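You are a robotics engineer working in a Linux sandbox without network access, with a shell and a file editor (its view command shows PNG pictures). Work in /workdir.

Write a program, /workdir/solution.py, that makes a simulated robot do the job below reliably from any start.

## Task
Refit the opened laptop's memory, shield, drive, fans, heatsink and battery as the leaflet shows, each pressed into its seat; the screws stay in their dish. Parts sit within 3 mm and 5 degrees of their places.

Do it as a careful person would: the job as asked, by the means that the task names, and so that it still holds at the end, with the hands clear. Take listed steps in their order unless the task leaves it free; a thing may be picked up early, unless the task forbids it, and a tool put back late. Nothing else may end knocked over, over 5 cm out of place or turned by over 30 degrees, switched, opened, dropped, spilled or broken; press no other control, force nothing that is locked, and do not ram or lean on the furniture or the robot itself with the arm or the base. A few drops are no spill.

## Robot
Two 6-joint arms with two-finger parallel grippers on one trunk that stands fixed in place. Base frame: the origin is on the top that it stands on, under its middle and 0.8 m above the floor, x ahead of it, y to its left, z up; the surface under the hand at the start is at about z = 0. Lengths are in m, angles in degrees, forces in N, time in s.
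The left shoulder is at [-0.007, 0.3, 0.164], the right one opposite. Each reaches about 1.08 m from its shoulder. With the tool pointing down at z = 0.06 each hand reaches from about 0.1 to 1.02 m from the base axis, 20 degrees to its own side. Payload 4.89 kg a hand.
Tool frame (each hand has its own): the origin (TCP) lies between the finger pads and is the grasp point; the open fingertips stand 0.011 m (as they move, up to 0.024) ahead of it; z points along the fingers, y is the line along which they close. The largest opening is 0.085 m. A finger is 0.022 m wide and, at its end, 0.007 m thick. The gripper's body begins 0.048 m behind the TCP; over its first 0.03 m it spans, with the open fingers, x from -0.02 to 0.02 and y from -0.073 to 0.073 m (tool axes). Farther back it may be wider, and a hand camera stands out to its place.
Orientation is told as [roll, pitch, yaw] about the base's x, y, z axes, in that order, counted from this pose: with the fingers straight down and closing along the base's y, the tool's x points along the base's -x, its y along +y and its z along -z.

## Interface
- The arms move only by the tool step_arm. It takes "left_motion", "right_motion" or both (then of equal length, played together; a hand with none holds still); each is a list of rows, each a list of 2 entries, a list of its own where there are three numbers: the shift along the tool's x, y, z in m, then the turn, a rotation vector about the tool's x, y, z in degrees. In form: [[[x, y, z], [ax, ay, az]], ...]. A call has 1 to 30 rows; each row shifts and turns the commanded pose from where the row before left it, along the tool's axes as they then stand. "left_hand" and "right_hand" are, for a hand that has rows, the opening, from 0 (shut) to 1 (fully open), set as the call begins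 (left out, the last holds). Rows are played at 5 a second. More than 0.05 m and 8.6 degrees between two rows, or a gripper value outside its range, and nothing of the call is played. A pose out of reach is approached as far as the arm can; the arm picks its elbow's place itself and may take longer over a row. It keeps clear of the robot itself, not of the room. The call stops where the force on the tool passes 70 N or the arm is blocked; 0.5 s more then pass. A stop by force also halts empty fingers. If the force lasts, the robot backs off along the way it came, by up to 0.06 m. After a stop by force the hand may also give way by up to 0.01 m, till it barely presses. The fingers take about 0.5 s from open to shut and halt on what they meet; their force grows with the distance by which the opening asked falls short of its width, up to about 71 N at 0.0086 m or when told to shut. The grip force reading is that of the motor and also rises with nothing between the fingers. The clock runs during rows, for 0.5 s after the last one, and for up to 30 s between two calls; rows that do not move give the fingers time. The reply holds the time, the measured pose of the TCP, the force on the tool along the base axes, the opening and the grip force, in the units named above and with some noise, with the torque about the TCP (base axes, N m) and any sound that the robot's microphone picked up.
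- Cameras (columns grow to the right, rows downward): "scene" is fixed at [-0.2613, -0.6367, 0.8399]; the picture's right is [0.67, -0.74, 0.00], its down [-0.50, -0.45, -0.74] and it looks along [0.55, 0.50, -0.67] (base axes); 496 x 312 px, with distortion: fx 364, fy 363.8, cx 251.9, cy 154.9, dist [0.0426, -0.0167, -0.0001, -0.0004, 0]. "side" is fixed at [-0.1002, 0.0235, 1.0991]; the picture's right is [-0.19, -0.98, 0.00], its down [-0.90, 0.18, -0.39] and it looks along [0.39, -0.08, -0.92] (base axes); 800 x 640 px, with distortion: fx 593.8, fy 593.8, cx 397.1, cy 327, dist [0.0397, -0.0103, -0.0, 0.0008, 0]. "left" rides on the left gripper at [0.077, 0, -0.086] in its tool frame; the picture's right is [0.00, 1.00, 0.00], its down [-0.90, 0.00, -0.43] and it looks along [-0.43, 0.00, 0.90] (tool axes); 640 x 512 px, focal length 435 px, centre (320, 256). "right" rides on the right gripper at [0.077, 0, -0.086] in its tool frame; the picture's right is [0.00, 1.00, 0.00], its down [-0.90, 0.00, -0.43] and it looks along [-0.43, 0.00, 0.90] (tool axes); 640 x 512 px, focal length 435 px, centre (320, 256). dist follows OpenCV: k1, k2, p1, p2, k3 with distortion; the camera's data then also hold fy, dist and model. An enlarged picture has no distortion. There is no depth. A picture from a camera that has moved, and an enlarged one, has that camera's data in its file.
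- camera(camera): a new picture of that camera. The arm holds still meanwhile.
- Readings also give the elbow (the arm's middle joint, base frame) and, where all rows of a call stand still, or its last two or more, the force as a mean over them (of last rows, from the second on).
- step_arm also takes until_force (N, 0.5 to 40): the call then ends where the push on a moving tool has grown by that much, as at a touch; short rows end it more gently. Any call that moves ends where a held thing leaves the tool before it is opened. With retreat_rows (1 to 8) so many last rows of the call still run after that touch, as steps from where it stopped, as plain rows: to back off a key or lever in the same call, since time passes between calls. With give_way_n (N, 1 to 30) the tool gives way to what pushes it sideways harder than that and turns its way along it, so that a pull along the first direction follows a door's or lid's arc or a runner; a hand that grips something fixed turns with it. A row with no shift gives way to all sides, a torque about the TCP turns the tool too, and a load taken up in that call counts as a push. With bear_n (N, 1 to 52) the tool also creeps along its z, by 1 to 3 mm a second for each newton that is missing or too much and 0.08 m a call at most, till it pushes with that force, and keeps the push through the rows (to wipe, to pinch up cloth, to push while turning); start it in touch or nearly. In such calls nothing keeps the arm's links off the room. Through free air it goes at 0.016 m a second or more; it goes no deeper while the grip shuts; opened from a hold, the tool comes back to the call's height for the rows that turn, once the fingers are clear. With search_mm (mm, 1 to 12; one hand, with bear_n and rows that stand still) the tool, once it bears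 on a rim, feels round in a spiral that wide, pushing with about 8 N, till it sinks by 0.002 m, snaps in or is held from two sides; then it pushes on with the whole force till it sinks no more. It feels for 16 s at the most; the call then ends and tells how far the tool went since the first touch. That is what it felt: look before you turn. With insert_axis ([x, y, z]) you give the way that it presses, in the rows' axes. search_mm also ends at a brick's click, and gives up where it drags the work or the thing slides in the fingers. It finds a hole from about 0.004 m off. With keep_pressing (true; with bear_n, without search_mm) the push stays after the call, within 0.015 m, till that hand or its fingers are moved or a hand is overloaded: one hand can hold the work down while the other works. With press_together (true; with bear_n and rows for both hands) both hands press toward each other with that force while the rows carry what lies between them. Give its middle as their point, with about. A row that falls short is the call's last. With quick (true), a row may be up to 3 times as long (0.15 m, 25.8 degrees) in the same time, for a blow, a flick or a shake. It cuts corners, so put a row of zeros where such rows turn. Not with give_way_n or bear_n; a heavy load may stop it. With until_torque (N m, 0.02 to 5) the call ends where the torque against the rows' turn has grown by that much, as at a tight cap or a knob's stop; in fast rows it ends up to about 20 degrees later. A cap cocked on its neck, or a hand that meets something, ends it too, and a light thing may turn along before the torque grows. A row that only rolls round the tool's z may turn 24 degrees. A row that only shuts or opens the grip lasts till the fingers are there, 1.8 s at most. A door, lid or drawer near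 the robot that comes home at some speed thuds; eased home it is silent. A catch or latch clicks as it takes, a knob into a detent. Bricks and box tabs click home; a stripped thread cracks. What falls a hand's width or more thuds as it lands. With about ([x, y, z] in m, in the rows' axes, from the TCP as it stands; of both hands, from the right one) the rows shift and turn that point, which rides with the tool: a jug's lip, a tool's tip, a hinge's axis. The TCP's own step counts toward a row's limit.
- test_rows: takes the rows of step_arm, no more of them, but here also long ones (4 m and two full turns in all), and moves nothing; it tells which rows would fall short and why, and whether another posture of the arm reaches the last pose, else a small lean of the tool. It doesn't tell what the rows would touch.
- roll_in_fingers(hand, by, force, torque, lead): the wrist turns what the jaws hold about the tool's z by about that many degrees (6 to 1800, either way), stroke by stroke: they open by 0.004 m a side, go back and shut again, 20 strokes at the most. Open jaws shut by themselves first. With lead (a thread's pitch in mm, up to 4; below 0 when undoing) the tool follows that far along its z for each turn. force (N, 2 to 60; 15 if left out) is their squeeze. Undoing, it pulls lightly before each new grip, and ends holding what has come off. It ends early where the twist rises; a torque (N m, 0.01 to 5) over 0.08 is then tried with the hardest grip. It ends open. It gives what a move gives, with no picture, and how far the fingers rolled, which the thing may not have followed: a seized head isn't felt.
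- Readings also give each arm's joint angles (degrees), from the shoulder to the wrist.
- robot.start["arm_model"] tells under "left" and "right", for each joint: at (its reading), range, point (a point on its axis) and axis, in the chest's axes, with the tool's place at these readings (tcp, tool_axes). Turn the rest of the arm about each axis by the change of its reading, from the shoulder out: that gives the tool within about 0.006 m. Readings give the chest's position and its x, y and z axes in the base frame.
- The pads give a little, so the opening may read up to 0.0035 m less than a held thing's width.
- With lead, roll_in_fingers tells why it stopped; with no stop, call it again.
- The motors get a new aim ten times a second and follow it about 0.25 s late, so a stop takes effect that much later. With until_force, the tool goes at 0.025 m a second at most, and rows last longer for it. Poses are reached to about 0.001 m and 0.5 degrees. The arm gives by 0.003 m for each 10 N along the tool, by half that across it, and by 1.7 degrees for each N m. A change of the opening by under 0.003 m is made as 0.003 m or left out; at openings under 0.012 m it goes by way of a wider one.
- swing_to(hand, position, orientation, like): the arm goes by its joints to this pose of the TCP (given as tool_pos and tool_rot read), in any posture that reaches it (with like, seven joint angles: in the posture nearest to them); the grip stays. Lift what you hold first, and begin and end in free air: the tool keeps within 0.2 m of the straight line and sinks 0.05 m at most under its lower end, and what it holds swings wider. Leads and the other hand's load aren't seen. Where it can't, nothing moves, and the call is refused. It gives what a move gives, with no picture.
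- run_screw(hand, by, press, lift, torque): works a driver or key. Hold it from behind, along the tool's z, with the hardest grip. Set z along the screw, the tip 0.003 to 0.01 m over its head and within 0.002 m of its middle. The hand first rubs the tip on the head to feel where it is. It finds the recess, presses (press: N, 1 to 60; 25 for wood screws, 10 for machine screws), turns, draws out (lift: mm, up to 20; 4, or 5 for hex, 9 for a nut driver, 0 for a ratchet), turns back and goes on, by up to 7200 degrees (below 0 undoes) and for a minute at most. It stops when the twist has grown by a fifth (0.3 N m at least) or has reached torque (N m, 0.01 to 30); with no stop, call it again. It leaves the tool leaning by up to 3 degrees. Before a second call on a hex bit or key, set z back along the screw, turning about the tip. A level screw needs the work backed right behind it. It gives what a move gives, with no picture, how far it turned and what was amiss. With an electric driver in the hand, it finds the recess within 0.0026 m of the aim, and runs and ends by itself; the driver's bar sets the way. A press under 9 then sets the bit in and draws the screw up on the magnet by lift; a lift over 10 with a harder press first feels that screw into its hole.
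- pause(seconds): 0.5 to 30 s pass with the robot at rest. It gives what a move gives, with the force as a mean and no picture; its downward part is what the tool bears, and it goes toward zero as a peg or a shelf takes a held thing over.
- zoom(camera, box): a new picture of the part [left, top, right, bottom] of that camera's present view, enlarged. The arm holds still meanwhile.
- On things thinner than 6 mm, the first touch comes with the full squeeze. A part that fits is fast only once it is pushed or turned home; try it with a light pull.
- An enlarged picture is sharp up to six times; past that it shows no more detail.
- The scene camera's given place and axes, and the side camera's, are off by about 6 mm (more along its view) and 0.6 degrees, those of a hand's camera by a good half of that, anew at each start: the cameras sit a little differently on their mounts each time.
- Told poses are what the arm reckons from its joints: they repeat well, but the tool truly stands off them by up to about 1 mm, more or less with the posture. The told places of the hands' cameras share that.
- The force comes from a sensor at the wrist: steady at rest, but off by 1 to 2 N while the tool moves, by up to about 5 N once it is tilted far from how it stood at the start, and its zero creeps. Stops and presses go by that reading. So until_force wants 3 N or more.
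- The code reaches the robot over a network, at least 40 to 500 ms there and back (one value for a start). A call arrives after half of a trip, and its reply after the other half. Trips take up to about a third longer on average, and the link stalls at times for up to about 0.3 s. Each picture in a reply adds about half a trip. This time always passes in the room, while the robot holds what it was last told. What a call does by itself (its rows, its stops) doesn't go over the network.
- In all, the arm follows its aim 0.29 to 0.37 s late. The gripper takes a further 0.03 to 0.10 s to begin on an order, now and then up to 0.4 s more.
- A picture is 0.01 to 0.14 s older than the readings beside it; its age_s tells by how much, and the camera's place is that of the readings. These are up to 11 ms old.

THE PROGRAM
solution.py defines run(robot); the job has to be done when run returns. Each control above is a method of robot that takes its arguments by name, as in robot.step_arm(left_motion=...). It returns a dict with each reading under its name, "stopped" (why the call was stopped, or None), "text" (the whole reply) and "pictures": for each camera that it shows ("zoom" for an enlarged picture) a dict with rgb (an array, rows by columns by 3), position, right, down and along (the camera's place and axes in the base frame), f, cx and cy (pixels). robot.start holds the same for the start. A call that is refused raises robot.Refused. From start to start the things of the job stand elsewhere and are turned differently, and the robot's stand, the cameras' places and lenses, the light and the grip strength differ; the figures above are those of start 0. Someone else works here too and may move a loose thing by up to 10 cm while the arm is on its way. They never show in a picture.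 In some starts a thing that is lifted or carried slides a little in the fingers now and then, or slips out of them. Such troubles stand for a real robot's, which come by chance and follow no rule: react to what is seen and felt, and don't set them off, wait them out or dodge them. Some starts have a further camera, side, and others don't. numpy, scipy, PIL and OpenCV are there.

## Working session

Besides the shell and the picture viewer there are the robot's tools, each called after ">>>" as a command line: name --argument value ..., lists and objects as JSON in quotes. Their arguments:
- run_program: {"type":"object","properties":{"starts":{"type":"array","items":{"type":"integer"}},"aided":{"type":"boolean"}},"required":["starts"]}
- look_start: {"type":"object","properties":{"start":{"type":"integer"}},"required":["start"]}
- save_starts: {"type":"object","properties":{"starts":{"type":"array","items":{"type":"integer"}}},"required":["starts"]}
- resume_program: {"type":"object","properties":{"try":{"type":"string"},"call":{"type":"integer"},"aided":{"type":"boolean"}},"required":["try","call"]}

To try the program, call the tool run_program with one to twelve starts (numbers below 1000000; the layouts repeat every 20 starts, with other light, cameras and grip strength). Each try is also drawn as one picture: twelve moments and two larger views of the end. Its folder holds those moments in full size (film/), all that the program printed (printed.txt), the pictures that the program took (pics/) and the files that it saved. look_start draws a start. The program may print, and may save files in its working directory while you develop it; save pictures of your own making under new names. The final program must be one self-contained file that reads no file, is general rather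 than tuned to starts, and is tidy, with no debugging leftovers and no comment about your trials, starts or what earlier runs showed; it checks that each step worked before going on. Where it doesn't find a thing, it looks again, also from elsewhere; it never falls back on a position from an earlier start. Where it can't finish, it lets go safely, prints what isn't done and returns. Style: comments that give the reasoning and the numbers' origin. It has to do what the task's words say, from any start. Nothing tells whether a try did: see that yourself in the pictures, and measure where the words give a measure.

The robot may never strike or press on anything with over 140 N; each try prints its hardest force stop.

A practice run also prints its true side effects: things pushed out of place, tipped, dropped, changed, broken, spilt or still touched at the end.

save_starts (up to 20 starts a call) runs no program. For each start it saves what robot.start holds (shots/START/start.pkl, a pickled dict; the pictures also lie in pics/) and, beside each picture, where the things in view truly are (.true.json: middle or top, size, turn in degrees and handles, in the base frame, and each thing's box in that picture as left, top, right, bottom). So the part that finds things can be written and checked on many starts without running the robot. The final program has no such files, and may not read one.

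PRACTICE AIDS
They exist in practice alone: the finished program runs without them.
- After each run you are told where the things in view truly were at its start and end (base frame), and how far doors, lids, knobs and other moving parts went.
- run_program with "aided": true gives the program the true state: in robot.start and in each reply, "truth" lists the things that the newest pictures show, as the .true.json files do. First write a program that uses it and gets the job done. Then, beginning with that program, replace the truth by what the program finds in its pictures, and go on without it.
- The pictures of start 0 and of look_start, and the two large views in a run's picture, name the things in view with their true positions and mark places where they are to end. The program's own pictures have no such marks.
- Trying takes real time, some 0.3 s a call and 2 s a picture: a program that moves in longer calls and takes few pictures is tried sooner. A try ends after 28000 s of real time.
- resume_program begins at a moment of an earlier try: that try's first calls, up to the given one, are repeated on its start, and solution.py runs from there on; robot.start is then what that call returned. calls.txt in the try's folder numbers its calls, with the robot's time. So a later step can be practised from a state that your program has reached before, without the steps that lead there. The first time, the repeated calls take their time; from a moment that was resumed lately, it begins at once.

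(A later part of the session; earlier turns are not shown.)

```bash
cd /workdir; ls; wc -l src/*; cat mk.sh; cat src/e_job.py
```

```text
ba.py
drops.py
dv.py
e1.py
e10.py
e11.py
e12.py
e13.py
e14.py
e2.py
e3.py
e4.py
e5.py
e6.py
e7.py
e8.py
e9.py
ed.py
ev.py
exp.py
extra.py
fs.py
goon.py
hm.py
hs.py
last.sh
lg.sh
log.txt
mem.txt
mk.sh
mk1.py
mk2.py
mk3.py
mont.py
mv.py
old_dev.py
olib.py
or2.py
ortho.py
pics
po.pkl
pth.py
rb.py
res.py
rf.py
rf1.py
rf2.py
rf3.py
rf4.py
rf5.py
rk.py
rm.py
runs
shots
solution.py
src
src_bak_0100
src_bak_0700
src_bak_1040
src_bak_1915
src_bak_2030
src_bak_2100
start0
sv.py
t1.py
t2.py
t3.py
t4.pkl
t4.py
t5.py
t6.py
t7.py
t8.py
tab.py
v
xlib.py
zm.py
zs.txt
   92 src/a_head.py
   45 src/b_draw0.py
  106 src/b_draw1.py
  175 src/c_vision.py
  250 src/d_arm.py
  607 src/e_job.py
  165 src/m0.py
  107 src/z_dev.py
 1547 total
#!/bin/sh
# mk.sh            final program;  mk.sh dev [extra.py]  with logging
cd /workdir
cat src/a_head.py src/b_draw0.py src/b_draw1.py src/c_vision.py src/d_arm.py src/e_job.py > solution.py
[ -n "$1" ] && cat src/z_dev.py $2 >> solution.py
python3 -c "import solution"
# ---------------------------------------------------------------- the parts
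# Outlines alone fit look-alikes too (a blue module, a black drive, the shield's own bed), and fit either way round.
# These tests tell them apart; each ratio lies between what the thing itself gives and what they give.

def green_with_label(colours):
    red, green, blue = np.median(colours(-10, -6, -25, 25), 0)
    label, chip = colours(-1, 5, 20, 26), colours(-1, 5, -27, -21)
    return green > 1.1 * max(red, blue) and label.mean() > 1.1 * chip.mean()


def teal_with_contacts(colours):
    red, green, blue = np.median(colours(-4, 4, -25, 25), 0)
    return min(green, blue) > 1.3 * red and np.median(colours(-8, 8, 38.3, 38.8)[:, 0]) > 1.5 * red


def plain_with_mark(colours):
    lid = colours(-16, -2, -30, 30).mean(1)
    mark, around = colours(3, 7, -8.5, -5.5), colours(-1, 11, -13, -1)
    return lid.std() < 0.15 * lid.mean() and np.median(mark) < 0.95 * np.median(around)


def brown_plate(colours):
    plate, hub = np.median(colours(-42, -28, -12, 12), 0), np.median(colours(-7, 7, -7, 7), 0)
    return plate[0] / plate[2] > 1.17 * hub[0] / hub[2]  # against the grey hub, which shares the light's colour


def black_plate(colours):
    return not brown_plate(colours)


def dark_with_label(colours):
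    body = [np.median(colours(-25, 25, y, y + 5)) for y in (-139, -90, 134)]  # beyond and before the label, other end
    return np.median(colours(-12, 12, -127, -97)) > 2 * max(body)


class Grip:
    """A way to take a part: x, y (mm) and yaw of the hand on it, the width between the pads, and the least lean."""

    def __init__(self, x, y, yaw, width, lean=0):
        self.pose, self.width, self.lean = level((x * MM, y * MM, -OVERLAP), yaw), width * MM, lean
        self.opening = min(self.width + 0.007, OPEN)
        # Upright fingers ride up over an edge under 3 mm; leaning ones reach down with a corner, which bites.
        self.least_overlap = 0.0012 if lean else 0.003

    def hold(self, turn, lean):
        """The hand's pose in the part's frame, turned half round or not, and leaning about the closing line."""
        # The strip in which a leaning pad meets the part is centred on the grip.
        strip = np.sign(lean) * min(FINGER, OVERLAP / np.tan(np.radians(abs(lean) or 1))) / 2
        return self.pose @ level((0, 0, 0), turn) @ frame((strip, 0, 0)) @ on_tips(lean, self.width)


def board_grips(length, breadth):
    """By its ends, for which its seat has room; lying flat on something, with leaning fingers wherever they fit."""
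    return [Grip(0, 0, 0, length), Grip(0, 0, 90, breadth, LEAN), Grip(0, 0, 0, length, LEAN),
            *(Grip(0, side * length / 4, 90, breadth, LEAN) for side in (-1, 1))]


def grips_along(x, y, yaw, width, shift):
    """One grip, then the same with leaning fingers, and shifted either way along the gripped edges."""
    way = np.array([np.cos(np.radians(yaw)), np.sin(np.radians(yaw))])
    return [Grip(*(x, y) + side * shift * way, yaw, width, lean) for lean in (0, LEAN) for side in (0, -1, 1)]


class Part:
    """Lengths are given in mm.

    seat: x, y, z and yaw of the part in the laptop, once it has snapped in. grips: in the order of trying.
    squeeze: how much narrower than the part the jaws are asked to be, at about 7 N a millimetre.
    release: the height over the seat at which the fingertips are just clear of what stands beside it.
    middle: where to push it home. ends: what has to be tucked in before.
    carry: the height of its top on the way. slides: near its seat there is little room to grip it again.
    way: the offsets from its seat through which it goes in, if not straight down. hover: the height over the first
    of them, or over the release, from which on its far ends may touch.
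    """

    def __init__(self, name, drawing, test, seat, grips, release=0, middle=(0, 0, 0), ends=(),
                 squeeze=2.8, carry=52, slides=False, way=None, hover=5):
        self.name, self.drawing, self.test, self.grips, self.slides = name, drawing, test, grips, slides
        self.seat = level(np.multiply(seat[:3], MM), seat[3])
        self.way = way or [frame(UP * release * MM)]
        self.squeeze, self.hover, self.carry = np.multiply((squeeze, hover, carry), MM)
        self.middle, self.ends = np.multiply(middle, MM), np.multiply(ends, MM)
        # How it lies when it leans on the laptop's rim or on a rest, with one edge 14 mm higher than the other.
        breadth, length = np.degrees(np.arcsin(0.014 / np.ptp(drawing.outline, axis=0)[:2]))
        self.slants = [frame(turn=np.multiply(side, turn)) for turn in ((length, 0, 0), (0, breadth, 0)) for side in (-1, 1)]

    def miss(self, offset):
        """How far an offset from its seat puts its worst corner aside."""
        return np.linalg.norm((carry(offset, self.drawing.outline) - self.drawing.outline)[:, :2], axis=1).max()

    def looks_right(self, view, pose):
        return self.test is None or self.test(lambda *patch: view.colours(pose, *patch))


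def on_tips(lean, width):
    """The pose of a leaning hand whose fingertips' lowest edge is at the origin."""
    return frame(turn=(0, lean, 0)) @ frame((-np.sign(lean) * FINGER / 2, 0, tip_ahead(width)))


def tipped(x, y, tilt, yaw=0.):
    """An offset (mm, degrees) of the heatsink from its seat, turned about its left fin so that its right end is up."""
    return frame((x * MM, y * MM + 0.17, 0), (-tilt, 0, yaw)) @ frame((0, -0.17, 0))


OVERLAP = 0.0043  # of the fingertips below a part's top: its rest is 5 mm down
LEAN = 16  # degrees, from which on the fingers' corners hold a 2 mm board that lies flat

FANS = [Part('brown fan', BROWN_FAN, brown_plate, (-16.2, 119.2, 14, 0.9), grips_along(-6.2, -2.7, 1.2, 69.3, 7),
             release=1, middle=(-28, 0, 0)),
        Part('black fan', BLACK_FAN, black_plate, (-17.6, -115.5, 14, 0.1), grips_along(-6.2, 2.3, -1.5, 70.8, 7),
             release=1, middle=(-28, 0, 0))]

# In the leaflet's order. Seats: screw holes over their bosses, the rest as the leaflet's view from above has them.
PARTS = [
    Part('memory', MEMORY, green_with_label, (-72.9, 29.9, 12.1, 0.2), board_grips(67.2, 30),
         release=4, middle=(2, 0, 0.9), slides=True),
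    Part('drive', DRIVE, teal_with_contacts, (-111.1, -4.3, 12.8, 0.2), board_grips(80, 21.8),
         release=5.5, middle=(3, 0, 0), slides=True),
    Part('shield', SHIELD, plain_with_mark, (-74.9, 29.9, 14.4, 0), board_grips(74, 41.8), release=2, slides=True),
    *FANS,
    # The heatsink's fins go between the fans and the side walls with about a millimetre of play. Something overhangs
    # the place of the left fin's front corner, so that fin goes down 6 mm farther back and is slid forward under it.
    Part('heatsink', HEATSINK, None, (-37.7, -1.5, 14.1, 0.07), grips_along(-44.1, -86, 90.6, 16, 8),
         middle=(12.5, 5, 0.2), ends=[(18, -161, 0.3), (18, 165, 0.3)], squeeze=6, hover=9,
         way=[tipped(-7, 0.7, 2.5), tipped(-7, 0.7, 2.5), tipped(1, 0.7, 2.5, -0.3), tipped(0.5, 0.8, 1.4, -0.25)]),
    # The battery passes over an antenna lead that stands 50 mm high.
    Part('battery', BATTERY, dark_with_label, (72.8, -3.1, 14.7, 0), grips_along(0, 0, -90, 62, 25),
         release=6, squeeze=5, carry=68, slides=True),
]


# ---------------------------------------------------------------- finding things

LIKELY = 0.45  # share of fitting edges worth a closer look: clutter gives about 0.4, the thing itself 0.55 to 1


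class Bench:
    """What is known of the laptop and the parts, and the means to look for them."""

    def __init__(self, robot):
        self.link = Link(robot)
        self.arms = [Arm(self.link, 'left'), Arm(self.link, 'right')]
        self.laptop = None
        self.places = {}  # where each part was last seen
        self.seated = {}  # where each fitted part sits in the laptop
        self.overviews = collections.deque(maxlen=6)  # the latest wide pictures of the bench
        self.covered = set()  # the strips of the bench that have been looked at
        self.tried = set()  # the grips that failed where the part now lies

    def use(self, arm):
        if arm is not self.arm:
            self.arm.park()
            self.arm = arm
            arm.unpark()

    def covers(self, laptop):
        return [(part.drawing, laptop @ pose) for part, pose in self.seated.items()]

    def look_from(self, pose):
        self.arm.travel(pose, CLEAR, OPEN)
        return self.arm.look()

    def close_views(self, point, distance):
        """Two pictures of a point, if possible from ways 20 degrees apart, which tells its height to 0.3 mm."""
        poses = self.arm.lookouts(point, distance, (-25, 25, 0, -55, 55), (4, 12, -4, 20, -12, 28, -20, -28))
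        if not poses:
            return []
        eyes = [carry(pose, CAMERA) for pose in poses]
        apart = np.minimum(np.linalg.norm(eyes - eyes[0], axis=1), distance * np.radians(20))
        return [self.look_from(poses[0]), self.look_from(poses[apart.argmax()])]

    def overview(self, arm, y, x=0.3, lean=12):
        """A picture of half a metre of the bench, if that arm can take it."""
        pose = leaning((x, y, 0.3), 0, lean)
        if arm.reaches(pose):
            self.use(arm)
            self.overviews.append(self.look_from(pose))
            self.covered.add((arm, y, x, lean))
            yield self.overviews[-1]

    def wide_views(self, last):
        """Pictures in which to search: round where a thing was last, those at hand, then the whole bench anew."""
        at_hand = list(self.overviews)
        slants = (0.3, 12), (0.3, -8), (0.24, 22)  # x and lean for the bench's middle, its back and its front
        if last is not None:
            for slant in slants:
                yield from self.overview(self.arm, last[1, 3], *slant)
        yield from reversed(at_hand)
        left, right = self.arms
        strips = [(left, -0.3), (left, 0.2), (left, 0.5), (left, 0.8), (left, -0.05), (right, -0.55), (right, -0.8)]
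        for slant in slants:
            for strip in sorted(strips, key=lambda strip: strip + slant in self.covered):
                yield from self.overview(*strip, *slant)

    def spot_laptop(self, view):
        for start in view.anywhere(LAPTOP, 0, 2):
            pose, share = fit(LAPTOP, start, [view], self.covers(start), play=(0.006, 1.5), whole=0.3)
            if share > LIKELY:
                return pose

    def spot_part(self, part, view):
        if part in view.searched:
            return None
        view.searched.add(part)
        starts = [start @ level((0, 0, 0), turn) for start in view.anywhere(part.drawing, 0.015, 6) for turn in (0, 180)]
        found = [fit(part.drawing, start, [view], play=(0.006, 3), whole=0.8) for start in starts]
        found = [(pose, share) for pose, share in found if share > LIKELY and part.looks_right(view, pose)]
        return max(found, key=lambda item: item[1])[0] if found else None

    def find_laptop(self):
        last = self.laptop
        if last is None or not self.calibrate(last):
            guesses = (self.spot_laptop(view) for view in self.wide_views(last))
            if not any(self.calibrate(guess) for guess in guesses if guess is not None):
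                raise Lost('the laptop is nowhere to be seen')

    def calibrate(self, guess):
        """Measures the laptop and how the camera sits on the hand: it lies flat, in one place, in every view."""
        arm, sightings = self.arm, []
        poses = [pose for yaw in (-70, 0, 70, -35, 35) for pose in
                 arm.lookouts(carry(guess, (-0.02, 0, 0.01)), 0.25, [yaw], (12, 20, 28, 4, -4, -12, -20))[:1]]
        for view in map(self.look_from, poses[:3]):
            seen, share = locate(LAPTOP, guess, [view], 0.02, 4, self.covers(guess), play=(0.005, 1))
            if share > LIKELY:
                sightings.append((view.told, inverse(view.camera) @ seen))
        if len(sightings) < 3:
            return False
        corners = np.array([(x, y, 0.01) for x in (-0.08, 0.06) for y in (-0.1, 0.1)])

        def posed(x):
            return frame(x[:3] * MM, x[3:6]), level(guess[:3, 3] * [1, 1, 0] + x[6:9] * MM, yaw_of(guess) + x[9])

        def gaps(x):
            mount, laptop = posed(x)
            return np.ravel([carry(told @ mount @ seen, corners) - carry(laptop, corners) for told, seen in sightings])

        # The mount is good to about 4 mm and 0.4 degrees, a sighting to 0.4 mm, the bench's height to 0.2 mm.
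        x = least_squares(lambda x: np.r_[gaps(x) / (0.4 * MM), x[:3] / 4, x[3:6] / 0.4, x[8] / 0.2], np.zeros(10)).x
        if abs(gaps(x)).max() > 0.002:  # it was moved between the pictures
            return False
        arm.mount[:], self.laptop = posed(x)
        arm.calibrated = True
        return True

    def sight_laptop(self, views, covers):
        """Follows the loose laptop over a few millimetres; gives whether these pictures show it there."""
        pose, share = locate(LAPTOP, self.laptop, views, 0.006, 2, self.covers(self.laptop) + covers,
                             play=(0.0007, 0.15), whole=0.08)
        if share > LIKELY:
            self.laptop = pose
        return share > LIKELY

    def lose_laptop(self):
        self.arm.calibrated = False  # so that it is looked for afresh
        raise Trouble('the laptop is not where it was')

    def plan(self, hold, poses, width, least=0):
        """The arm, and its hold(turn, lean), that reach a part at all these poses with the least lean; or no hold."""
        options = []
        for arm, turn in itertools.product(self.arms, (0, 180)):
            for lean in (side * lean for lean in range(least, 33, 2) for side in (-1, 1)):
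                hands = [steadied(pose) @ hold(turn, lean) for pose in poses]
                if all(tilt_of(hand) < 45 and arm.reaches(raised(hand, height), width)
                       for hand in hands for height in (0, 0.035, 0.07)):
< truncated lines 360-392 >
... view in views):
                best, best_share = pose, share
            if best_share > 0.75:
                break
        return views, best

    def find(self, part):
        """Two close pictures of the part; its pose is then in places."""
        last = self.places.get(part)
        for guess in itertools.chain([last], (self.spot_part(part, view) for view in self.wide_views(last))):
            for _ in range(2):
                if guess is None:
                    break
                views, pose = self.confirm(part, guess)
                if pose is not None:
                    self.places[part] = pose
                    return views
                guess = self.spot_part(part, views[0]) if views else None  # it may lie just beside
        raise Lost(f'the {part.name} is nowhere to be seen')


# ---------------------------------------------------------------- the job

LANE = 0.12  # from the laptop's middle: parts from behind it pass here, between the leaflet and the antenna lead
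PUSHES = (10, 25, 52)  # N: push fits take up to 45, and the force reading may be 5 off
PROUD, CAUGHT = 0.001, 0.0022  # a part that has not snapped in stands 1.1 mm higher, one caught on an edge 2.5 or more


class Job(Bench):
    def __init__(self, robot):
        super().__init__(robot)
        self.grip = None  # the one in use
        self.taken = None  # the poses of the hand and of the part where it took what it now holds
        self.hushed = 0  # how many sounds had been heard when all parts in the laptop were last known to be fast

    def offset(self, part, pose):
        return inverse(self.laptop @ part.seat) @ pose

    def inspect(self, part):
        """Finds the part; gives two pictures of it, and its offset from its seat."""
        views = self.find(part)
        pose = self.places[part]
        if np.linalg.norm(self.offset(part, pose)[:3, 3]) < 0.03 and not self.sight_laptop(views, [(part.drawing, pose)]):
            self.lose_laptop()
        return views, self.offset(part, pose)

    def feel(self, part):
        if abs(self.arm.width - self.grip.width) > 0.003 or self.arm.read('grasp_force') < 3:
            raise Trouble(f'the {part.name} is not between the fingers')

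    def grasp(self, part, hold, views):
        """Shuts the fingers on the part; gives its pose in the hand's frame."""
        arm, grip = self.arm, self.grip
        arm.travel(raised(self.places[part] @ hold, 0.024), CLEAR, grip.opening)
        close = arm.look()
        if fit(part.drawing, self.places[part], [close])[1] < 0.5 * fit(part.drawing, self.places[part], views)[1]:
            raise Trouble(f'the {part.name} is not where it was')
        pose = self.places[part] = locate(part.drawing, self.places[part], views + [close], 0.003, 3)[0]
        goal = steadied(pose) @ hold
        # The fingertips come down as they shut. So the open ones feel for that room first, and rise by as much again.
        advance = round(tip_ahead(grip.width) - tip_ahead(grip.opening), 3)
        if not arm.descend(raised(goal, 0.008)):
            arm.lower(0.008 + advance)
        if OVERLAP - advance - (arm.pose - goal)[2, 3] < grip.least_overlap:
            raise Trouble(f'the fingers find no room beside the {part.name}')
        if advance:
            arm.shift(UP * advance)
        arm.fingers(grip.width - part.squeeze)
        self.feel(part)
        self.taken = arm.pose, pose.copy()
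        return inverse(arm.pose) @ pose

    def pick(self, part, grip, hold, views):
        """Takes the part up; gives its pose in the hand's frame."""
        self.grip = grip
        self.tried.add(grip)
        arm, held, pose = self.arm, self.grasp(part, hold, views), self.places[part]
        arm.shift(UP * 0.008, 0.002)
        self.bring(part, held, raised(pose, max(0.02, part.carry - pose[2, 3])), 0.01)
        held = self.sight_held(part, held, arm.look())
        self.tried.clear()
        return held

    def bring(self, part, held, pose, stride):
        """Moves the held part to a pose. A jolt may be taken for its loss, so the fingers are asked before giving up."""
        for _ in range(3):
            try:
                self.arm.move(pose @ inverse(held), stride=stride)
                return
            except Slip:
                pass
            finally:
                self.places[part] = self.arm.pose @ held
                self.feel(part)
        raise Trouble(f'the {part.name} keeps shifting in the fingers')

    def sight_held(self, part, held, view):
        self.feel(part)
        hand = self.arm.pose
        pose, share = locate(part.drawing, hand @ held, [view], 0.006, 6, play=(0.0005, 0.7), whole=0.1)
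        if share < 0.35:
            raise Trouble(f'the {part.name} does not show in the hand as it was taken')
        return inverse(hand) @ pose

    def sight_both(self, part, held):
        """The part's pose in the hand, and whether the laptop shows too: in one picture the arm's errors cancel."""
        view = self.arm.look()
        held = self.sight_held(part, held, view)
        return held, self.sight_laptop([view], [(part.drawing, self.arm.pose @ held)])

    def approach(self, part, held):
        """Carries the part over its seat and makes sure that the laptop is still there."""
        arm = self.arm
        start, seat = flat(arm.pose @ held), self.laptop @ part.seat
        start[2, 3] = height = max(start[2, 3], part.carry)
        stops, (x, y, _) = [start], carry(inverse(self.laptop), start[:3, 3])
        if x > LANE:
            stops += [level(carry(self.laptop, (LANE, along, height)), yaw_of(start)) for along in (y, part.seat[1, 3])]
        # A long part makes any big turn over the laptop's middle.
        if part.drawing.size > 0.1 and abs(wrap(yaw_of(start) - yaw_of(seat))) > 15:
            stops += [level((*self.laptop[:2, 3], height), yaw_of(pose)) for pose in (start, seat)]
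        over = raised(seat, height - seat[2, 3])
        for stop in stops + [over]:
            self.bring(part, held, stop, 0.02)
        held, seen = self.sight_both(part, held)
        if not seen:  # a hand that leans far looks along the laptop rather than into it
            self.bring(part, held, level((*self.laptop[:2, 3], 0.12), yaw_of(seat)), 0.02)
            held, seen = self.sight_both(part, held)
            self.bring(part, held, over, 0.02)
        if not seen:
            self.lose_laptop()
        return held

    def place(self, part, held):
        arm, held = self.arm, self.approach(part, held)
        for height, slack, tries in (part.hover + 0.007, 0.002, 2), (part.hover, 0.0009, 6):
            for attempt in range(tries):
                goal = raised(self.laptop @ part.seat @ part.way[0], height) @ inverse(held)
                if attempt > 1:  # each approach leaves the arm up to 0.5 mm and 0.25 degrees off, anew
                    arm.move(raised(goal, 0.004) @ level((0, 0, 0), 2 * (-1) ** attempt))
                arm.descend(goal)
                held = self.sight_both(part, held)[0]
                offset = inverse(raised(self.laptop @ part.seat @ part.way[0], height)) @ arm.pose @ held
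                if part.miss(offset) < slack + 0.0001 * attempt:
                    break
        if arm.lower(height + offset[2, 3]):
            arm.shift(UP * MM)  # fingertips that bear on something would catch on it as they open
        self.insert(part, held)

    def insert(self, part, held):
        for offset in part.way[1:]:
            if offset is part.way[-1]:
                held = self.sight_both(part, held)[0]
            self.bring(part, held, self.laptop @ part.seat @ offset, 0.002)
        self.places[part] = self.laptop @ part.seat
        self.let_go()

    def let_go(self):
        """Opens only a little before rising: a finger that met the rim would push the loose laptop along."""
        self.taken = None
        self.arm.fingers(self.arm.width + 0.003)
        if self.arm.pose[2, 3] < CLEAR:
            self.arm.shift(UP * 0.04)

    def recover(self, part):
        """After a trouble: what is still held goes back to where it was taken, and the hand comes up empty."""
        arm = self.arm
        if self.taken is not None and arm.read('grasp_force') > 3:
            hand, self.places[part] = self.taken
            with contextlib.suppress(Trouble):
                arm.travel(raised(hand, 0.01), hand[2, 3] + 0.04, stride=0.02)
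            arm.lower(arm.tip[2], 0.002)
        self.let_go()

    def height(self):
        """Of the shut fingertips' lowest edge."""
        return self.arm.tip[2] - FINGER / 2 * abs(self.arm.pose[2, 0])

    def touch(self, part, spot, width=0):
        """Sets the fingertips, this far apart along the part's y, on a spot of its top."""
        place = level(carry(self.places[part], spot), yaw_of(self.places[part]))
        arm, hold = self.plan_touch(place, width)
        if hold is None:
            raise Trouble(f'neither hand reaches the {part.name}')
        self.use(arm)
        arm.travel(raised(place @ hold, 0.02), CLEAR, width)
        if not (arm.descend(raised(place @ hold, 0.005)) or arm.lower(0.016)):
            raise Trouble(f'the {part.name} is not under the fingers')

    def slide(self, part):
        """Draws the part to its seat under the fingertips, whose rubber holds better than what it lies on."""
        self.touch(part, (0, 0, 0), min(OPEN, np.ptp(part.drawing.outline[:, 1]) - 0.022))  # spread, to turn it too
        arm = self.arm
        goal = flat(self.laptop @ part.seat) @ inverse(flat(self.places[part])) @ arm.pose
        goal[2, 3] = arm.pose[2, 3]
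        arm.move(goal, stride=0.003, **arm.bearing(4))
        arm.shift(UP * 0.03, 0.005)

    def nudge(self, part, turn):
        """Drags a part that no grip takes 30 mm on: off what it leans on, or else away from the laptop's rim."""
        pose = self.places[part]
        inside = all(abs(carry(inverse(self.laptop), pose[:3, 3]))[:2] < LAPTOP.outline[:, :2].max(0))
        way = [1, 1, 0] * (pose[:3, 2] if tilt_of(pose) > 5 else (self.laptop - pose)[:3, 3] * (1 if inside else -1))
        way = carry(level((0, 0, 0), turn), 0.03 * way / np.linalg.norm(way))
        self.tried.clear()
        self.touch(part, (0, 0, 0))
        self.arm.shift(way, 0.003, **self.arm.bearing(4))
        self.places[part] = frame(way / 2) @ pose  # it may or may not have followed
        self.arm.shift(UP * 0.03, 0.005)

    def loose(self):
        """How many parts in the laptop are not fast: the newest, less one for each snap and plus one for each pop."""
        sounds = self.link.sounds[self.hushed:]
        return 1 - sounds.count('snap') + sounds.count('pop')

    def popped(self):
        return 'pop' in self.link.sounds[self.hushed:]

    def proud(self, part, spot):
        """How high over its seated place the spot under the fingertips stands."""
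        return self.height() - carry(self.laptop @ part.seat, spot)[2]

    def bear_down(self, part, spot, forces):
        """Pushes harder and harder until something snaps, and lifts the hand."""
        before, force = self.loose(), 0
        for harder in forces:
            # What is caught on an edge is not forced: if it gave way, the strained arm would strike it home.
            if self.loose() < before or (force and self.proud(part, spot) > CAUGHT):
                break
            force = harder
            self.arm.push(force)
        # Eased off by steps: an arm that springs back all at once drags the part out of its seat again.
        for step in [step for step in (25, 10, 2) if step < force]:
            self.arm.push(step)
        self.arm.shift(UP * 0.03, 0.005)

    def press(self, part, forces):
        """Presses the part's middle; gives how proud that stood at first."""
        self.touch(part, part.middle)
        proud = self.proud(part, part.middle)
        self.bear_down(part, part.middle, forces)
        return proud

    def press_others(self, effort, allowed):
        """A pop does not tell which part came loose, so they are pressed in turn until no more than allowed are."""
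        for other in sorted(self.seated, key=lambda other: other not in FANS):  # the fans come loose most easily
            if self.loose() > allowed and self.popped() and (other in FANS or effort == 3):
                self.places[other] = self.laptop @ self.seated[other]
                self.press(other, PUSHES[:effort])

    def fasten(self, part):
        """Presses the part in, and again those that it has levered out; gives whether all of them are fast."""
        for effort in range(1, 4):
            heard = len(self.link.sounds)
            self.press_others(effort, 1)
            if self.loose() > 0:
                if self.press(part, PUSHES) > PROUD and len(self.link.sounds) == heard:
                    return False
                self.press_others(effort, 0)
            if self.loose() <= 0:
                return True
            if len(self.link.sounds) == heard and (effort == 3 or not self.popped()):
                return True  # all is down and takes the full push in silence: a snap went unheard
        return False

    def refit(self, part):
        """Looks, does what the part's place calls for, and looks again, until it is fast in its seat."""
        fast, pressed, slides, searches = False, False, 0, 0
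        turns = itertools.cycle((0, 70, -70))
        self.tried.clear()
        for _ in range(30):
            try:
                views, offset = self.inspect(part)
                miss = part.miss(offset)
                if (fast or self.loose() <= 0) and miss < 0.003:
                    self.seated[part], self.hushed = part.seat @ offset, len(self.link.sounds)
                    return
                arm, grip, hold = self.plan_carry(part, self.places[part])
                fast = False
                if miss < 0.002 and not pressed:
                    pressed = True
                    fast = self.fasten(part)
                elif miss < 0.012 and part.slides and slides < 3:
                    pressed, slides = False, slides + 1
                    self.slide(part)
                elif grip is None:
                    self.nudge(part, next(turns))
                elif arm is self.arm:  # if not, the next look is the other hand's
                    pressed, slides = False, 0
                    self.place(part, self.pick(part, grip, hold, views))
            except Trouble as trouble:
                print(f'{part.name}: {trouble}')
                self.recover(part)
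                searches += isinstance(trouble, Lost)
                if searches == 2:
                    break
        raise Trouble(f'the {part.name} is not seated')

    def begin(self):
        for arm in self.arms:
            arm.draw_back()
        self.arms[1].park()
        self.find_laptop()


def run(robot):
    job = Job(robot)
    job.begin()
    for part in PARTS:
        job.refit(part)
```

```bash
cd /workdir; cat src/a_head.py src/d_arm.py
```

```text
import collections
import contextlib
import itertools
import re

import cv2
import numpy as np
from scipy import fft
from scipy.optimize import least_squares
from scipy.spatial.transform import Rotation

MM = 0.001
UP = np.array([0., 0., 1.])


class Trouble(Exception):
    """A step did not work; the message says how."""


class Slip(Trouble):
    """The robot ended a move because what it held seemed to leave the fingers."""


class Short(Trouble):
    """The arm fell short of a pose that it cannot take."""


class Lost(Trouble):
    """A thing does not show anywhere on the bench."""


# ---------------------------------------------------------------- poses (4 x 4, metres, degrees)

def frame(position=(0, 0, 0), turn=(0, 0, 0)):
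    """The pose with this origin, turned by this rotation vector."""
    pose = np.eye(4)
    pose[:3, :3] = Rotation.from_rotvec(turn, degrees=True).as_matrix()
    pose[:3, 3] = position
    return pose


def level(position, yaw=0.):
    return frame(position, UP * yaw)


def leaning(position, yaw, lean, roll=0.):
    """A pose from the angles in which the robot tells its tool's orientation."""
    return frame(position, Rotation.from_euler('xyz', [roll, lean, yaw], degrees=True).as_rotvec(degrees=True))


def raised(pose, height):
    return frame(UP * height) @ pose


def inverse(pose):
    return np.linalg.inv(pose)


def carry(pose, points):
    return np.asarray(points, float) @ pose[:3, :3].T + pose[:3, 3]


def turn_of(pose):
    return Rotation.from_matrix(pose[:3, :3]).as_rotvec(degrees=True)


def yaw_of(pose):
    return np.degrees(np.arctan2(pose[1, 0], pose[0, 0]))


def tilt_of(pose):
    return np.degrees(np.arccos(min(1., pose[2, 2])))


def flat(pose):
    return level(pose[:3, 3], yaw_of(pose))


def steadied(pose):
    """A measured pose, without a tilt so small that it may be the measurement's own."""
    return pose if tilt_of(pose) > 1.5 else flat(pose)


def wrap(angle):
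    return (angle + 180) % 360 - 180


def tip_ahead(width):
    """How far the fingertips stand ahead of the TCP: they swing on 55 mm links (24 mm shut, 11 mm open)."""
    return np.sqrt(0.055 ** 2 - (width / 2 - 0.006) ** 2) - 0.0307


# ---------------------------------------------------------------- the arms
# A hand's frame is its tool frame turned half round y: z points up the fingers, and yaw 0, lean 0 is straight down.

TO_TOOL = np.array([-1, 1, -1])
STILL = [[0, 0, 0], [0, 0, 0]]
OPEN, FINGER = 0.085, 0.022  # the widest opening, and a finger's breadth
TOUCH = 3.5  # N, just over the force reading's error in motion
CAMERA = np.array([-0.077, 0, 0.086])  # the hand camera's place in the hand's frame
UPPER_ARM, FOREARM = 0.425, 0.392  # from the arm model
SHORTEST, LONGEST = 0.166, 0.79  # from shoulder to wrist: the elbow folds to 164 degrees, and is not to be stretched
BERTH = 0.1  # the robot keeps a hand's camera and knuckles this far from the middle of a column or shoulder
PARKED = 165  # heading of the idle arm: 5 degrees short of its stop, with its shoulder turned away from the bench
# A shelf hangs over the bench from this x and z on; the wrist's joints are 0.06 m thick round their middles.
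SHELF, ROOM = np.array([0.5, 0.48]), 0.08
CLEAR = 0.09  # TCP height at which the empty fingers pass over everything on the bench


def between(start, end):
    """Poses up to the end that are no farther apart than a row may step (0.05 m, 8.6 degrees)."""
    step = inverse(start) @ end
    count = int(max(np.linalg.norm(step[:3, 3]) / 0.045, np.linalg.norm(turn_of(step)) / 8)) + 1
    return [start @ frame(step[:3, 3] * share, turn_of(step) * share) for share in np.linspace(0, 1, count + 1)[1:]]


class Link:
    """The line to the robot: its latest readings, and every sound so far."""

    def __init__(self, robot):
        self.robot, self.now, self.sounds = robot, robot.start, []

    def call(self, name, **arguments):
        try:
            reply = getattr(self.robot, name)(**arguments)
        except self.robot.Refused as refusal:
            raise Trouble(f'{name} was refused: {refusal}') from refusal
        self.now = {**self.now, **reply}
        for text in reply['text'].splitlines():
            if text.startswith('heard'):
                self.sounds += re.findall('snap|pop', text)
        return reply


class Arm:
    def __init__(self, link, name):
        self.link, self.name = link, name
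        self.side = 1 if name == 'left' else -1
        start = link.robot.start
        bases = {hand: np.add(start['chest position'], model['point'][0]) for hand, model in start['arm_model'].items()}
        self.base, self.other_base = bases[name], bases['right' if name == 'left' else 'left']
        self.mount, self.calibrated = np.eye(4), False

    def read(self, what):
        return self.link.now[f'{self.name}_{what}']

    @property
    def pose(self):
        return leaning(self.read('tool_pos'), *self.read('tool_rot')[::-1])

    @property
    def width(self):
        return self.read('grip_width')

    @property
    def tip(self):
        return carry(self.pose, -UP * tip_ahead(self.width))

    def look(self):
        picture = self.link.call('camera', camera=self.name)['pictures'][self.name]
        return View(picture, self.mount, self.pose, self.width)

    def posture(self, pose):
        """What a pose needs: the heading of the arm's plane, the span from shoulder to wrist, and room by the shelf.

        From the arm model: the wrist is 0.242 m up the hand, 0.134 m beside the arm's plane, on a 0.1 m link.
        """
        wrist = carry(pose, UP * 0.242) - self.base
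        heading = np.arctan2(wrist[1], wrist[0]) + self.side * np.arcsin(min(1, 0.134 / np.hypot(*wrist[:2])))
        ahead = np.array([np.cos(heading), np.sin(heading), 0])
        link = np.cross(np.cross(UP, ahead), pose[:3, 2])
        bend = wrist - 0.1 * link / np.linalg.norm(link)
        reach = ahead * (bend @ ahead) + UP * bend[2]
        span = np.linalg.norm(reach)
        along = np.clip((UPPER_ARM ** 2 - FOREARM ** 2 + span ** 2) / (2 * span), 0, UPPER_ARM)
        elbow = (along * reach + np.sqrt(UPPER_ARM ** 2 - along ** 2) * np.cross(reach, np.cross(UP, ahead))) / span
        joints = self.base + np.vstack([wrist, bend, np.linspace(elbow, reach, 7)])
        room = np.linalg.norm(np.maximum(SHELF - joints[:, ::2], 0), axis=1).min()
        return np.degrees(heading), span if bend @ ahead > 0.05 else 0., room

    def crowded(self, pose, width, margin=0.):
        """The base of the arm whose column or shoulder, 0.138 m to its side, the hand would come too close to."""
        hand = carry(pose, [CAMERA, (0, 0.03 + width / 2, 0.05), (0, -0.03 - width / 2, 0.05)])
        for base, bearing in ((self.base, self.posture(pose)[0] - 90 * self.side),
                              (self.other_base, (90 - PARKED) * self.side)):
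            body = np.linspace([base, base], [base * [1, 1, 0], carry(level(base, bearing), (0.138, 0, 0))], 8)
            if np.linalg.norm(hand[:, None] - body.reshape(-1, 3), axis=2).min() < BERTH + margin:
                return base

    def reaches(self, pose, width=OPEN):
        heading, span, room = self.posture(pose)
        return (SHORTEST + 0.004 < span < LONGEST and abs(wrap(yaw_of(pose) - heading)) < 165 and room > ROOM + 0.004
                and self.crowded(pose, width + 0.006) is None)

    def unwound(self, pose):
        """Position, yaw, lean and roll, with the yaw counted as the last joint has to turn for it."""
        roll, lean, yaw = Rotation.from_matrix(pose[:3, :3]).as_euler('xyz', degrees=True)
        heading = self.posture(pose)[0]
        return np.r_[pose[:3, 3], heading + wrap(yaw - heading), lean, roll]

    def rows(self, rows, width=None, **options):
        """Plays the rows; gives why the robot stopped them, or None."""
        if width is not None:
            options[f'{self.name}_hand'] = float(np.clip(width / OPEN, 0, 1))
        for first in range(0, len(rows), 30):
            stopped = self.link.call('step_arm', **{f'{self.name}_motion': rows[first:first + 30]}, **options)['stopped']
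            if stopped:
                return stopped

    def row(self, shift, turn=(0, 0, 0)):
        """The row for a shift and a turn along the base's axes."""
        return [(TO_TOOL * (np.asarray(step) @ self.pose[:3, :3])).tolist() for step in (shift, turn)]

    def follow(self, poses, width=None, **options):
        start = self.pose
        poses = [pose for a, b in zip([start] + poses, poses) for pose in between(a, b)]
        steps = [inverse(a) @ b for a, b in zip([start] + poses, poses)]
        rows = [[(TO_TOOL * step[:3, 3]).tolist(), (TO_TOOL * turn_of(step)).tolist()] for step in steps]
        stopped = self.rows(rows + [STILL], width, **options) or ''
        # Out of reach the arm falls short without a word, so its arrival is checked.
        if np.linalg.norm((self.pose - poses[-1])[:3, 3]) < 0.005:
            return
        if 'left the tool' in stopped:
            raise Slip('the load shifted')
        if not stopped:
            raise Short(f'the {self.name} hand fell short')
        back = (start - self.pose)[:3, 3]
        self.shift(back * min(1, 0.03 / (np.linalg.norm(back) + MM)))
        raise Trouble(f'the {self.name} hand did not arrive: {stopped}')

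    def ease(self, pose, width, margin):
        """Shifts a pose, a millimetre at a time, until the shelf, the robot's body and the arm's length allow it."""
        for _ in range(300):
            _, span, room = self.posture(pose)
            base = self.base if span < SHORTEST else self.crowded(pose, width, margin)
            if room < ROOM:
                way = np.array([-1., 0, -1])
            elif base is not None:
                way = (pose[:3, 3] - base) * [1, 1, 0]
            elif span > LONGEST + 0.015:
                way = (self.base - pose[:3, 3]) * [1, 1, 0]
            else:
                break
            pose = frame(MM * way / np.linalg.norm(way)) @ pose
        return pose

    def way_to(self, goal, width, stride, margin):
        """Poses as nearly in line as the arm allows; away from both ends they give its body a margin more."""
        start, end = self.unwound(self.pose), self.unwound(goal)
        count = max(np.linalg.norm((end - start)[:3]) / stride, np.linalg.norm((end - start)[3:]) / (200 * stride))
        steps = np.linspace(start, end, int(count) + 2)[1:]
        from_ends = np.linalg.norm(steps[:, None, :2] - [start[:2], end[:2]], axis=2).min(1)
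        return [self.ease(leaning(step[:3], *step[3:]), width, np.clip(distance - 0.02, 0, margin))
                for step, distance in zip(steps, from_ends)]

    def move(self, goal, width=None, stride=0.03, **options):
        """Where the robot will not go the close way round itself, a wider one is tried."""
        try:
            self.follow(self.way_to(goal, width or self.width, stride, 0.02), width, **options)
        except Short:
            self.follow(self.way_to(goal, width or self.width, stride, 0.06), width, **options)

    def travel(self, goal, height, width=None, stride=0.03):
        """Up, across with the TCP at least this high, and down; the fingers change their opening up there."""
        for pose in self.pose, goal:
            if pose[2, 3] < height - 0.005:
                self.move(raised(pose, height - pose[2, 3]), width if pose is goal else None, stride)
        self.move(goal, width, stride)

    def settle(self, goal):
        """The last millimetres: the arm takes aims in whole millimetres and half degrees, so only those are asked."""
        for _ in range(4):
            shift = np.round((goal - self.pose)[:3, 3] / (1.05 * MM)) * MM
            turn = np.round(turn_of(goal @ inverse(self.pose)) / 0.55) * 0.5
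            if not (shift.any() or turn.any()):
                return
            self.rows([self.row(shift, turn), STILL])

    def descend(self, goal):
        """To a pose close over something: in line with it first, then down; gives whether a touch ended that early."""
        above = raised(goal, self.pose[2, 3] - goal[2, 3])
        if np.linalg.norm((above - self.pose)[:2, 3]) > 0.002 or np.linalg.norm(turn_of(above @ inverse(self.pose))) > 1:
            self.move(above, stride=0.006)
        touched = self.lower(self.pose[2, 3] - goal[2, 3], 0.003)
        if not touched:
            self.settle(goal)
        return touched

    def shift(self, way, stride=0.01, width=None, **options):
        count = int(np.linalg.norm(way) / stride) + 1
        return self.rows([self.row(np.divide(way, count))] * count, width, **options)

    def lower(self, depth, stride=0.001):
        """Straight down by whole millimetres; gives whether it touched something on the way."""
        return depth > 0.5 * MM and bool(self.shift(-UP * round(depth, 3), stride, until_force=TOUCH))

    def bearing(self, force):
        """The options with which rows keep up a downward push."""
        return {'bear_n': force, 'insert_axis': self.row(-UP)[0]}

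    def push(self, force):
        """Under load the arm spreads outward with 0.3 of the force; giving way keeps that from dragging the work."""
        self.rows([STILL] * 8, give_way_n=2, **self.bearing(force))

    def fingers(self, width):
        self.rows([STILL] * 3, width)

    def around(self, radius, bearing, height=0.28):
        return level(carry(level(self.base * [1, 1, 0], bearing), (radius, 0, height)), bearing)

    def swing(self, bearing):
        """Round its own base on a tight circle, which stays in front of the shelf and above the bench's things."""
        start = np.degrees(np.arctan2(*(self.pose[:2, 3] - self.base[:2])[::-1]))
        height = max(self.pose[2, 3], 0.12)
        self.travel(self.around(0.3, start, height), height, OPEN)
        self.move(self.around(0.3, start))
        self.follow([self.around(0.3, step) for step in np.linspace(start, bearing, int(abs(bearing - start) / 7) + 2)[1:]])

    def park(self):
        """Out to its side, so that the other arm can work right up to this one's base."""
        self.swing(125 * self.side)
        self.move(self.around(0.45, (PARKED - 17) * self.side))  # at this radius the arm heads 17 degrees farther round

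    def unpark(self):
        self.move(self.around(0.3, 125 * self.side))
        self.swing(0)

    def draw_back(self):
        """Away from the shelf, level, and outward so that the hands do not meet."""
        back = self.pose[0, 3] - 0.32
        if back > 0:
            self.shift(np.array([-back, 0.4 * back * self.side, 0]), 0.03)

    def lookouts(self, point, distance, yaws, leans):
        """The poses in reach from which the point shows above the fingers."""
        poses = [leaning((0, 0, 0), yaw, lean) for lean in leans for yaw in yaws]
        for pose in poses:
            # The upper middle of the picture lies 14 degrees ahead of the fingers' direction.
            pose[:3, 3] = point - carry(pose, CAMERA + distance * np.array([0.24, 0, -0.97]))
        return [pose for pose in poses if self.reaches(pose)]
```

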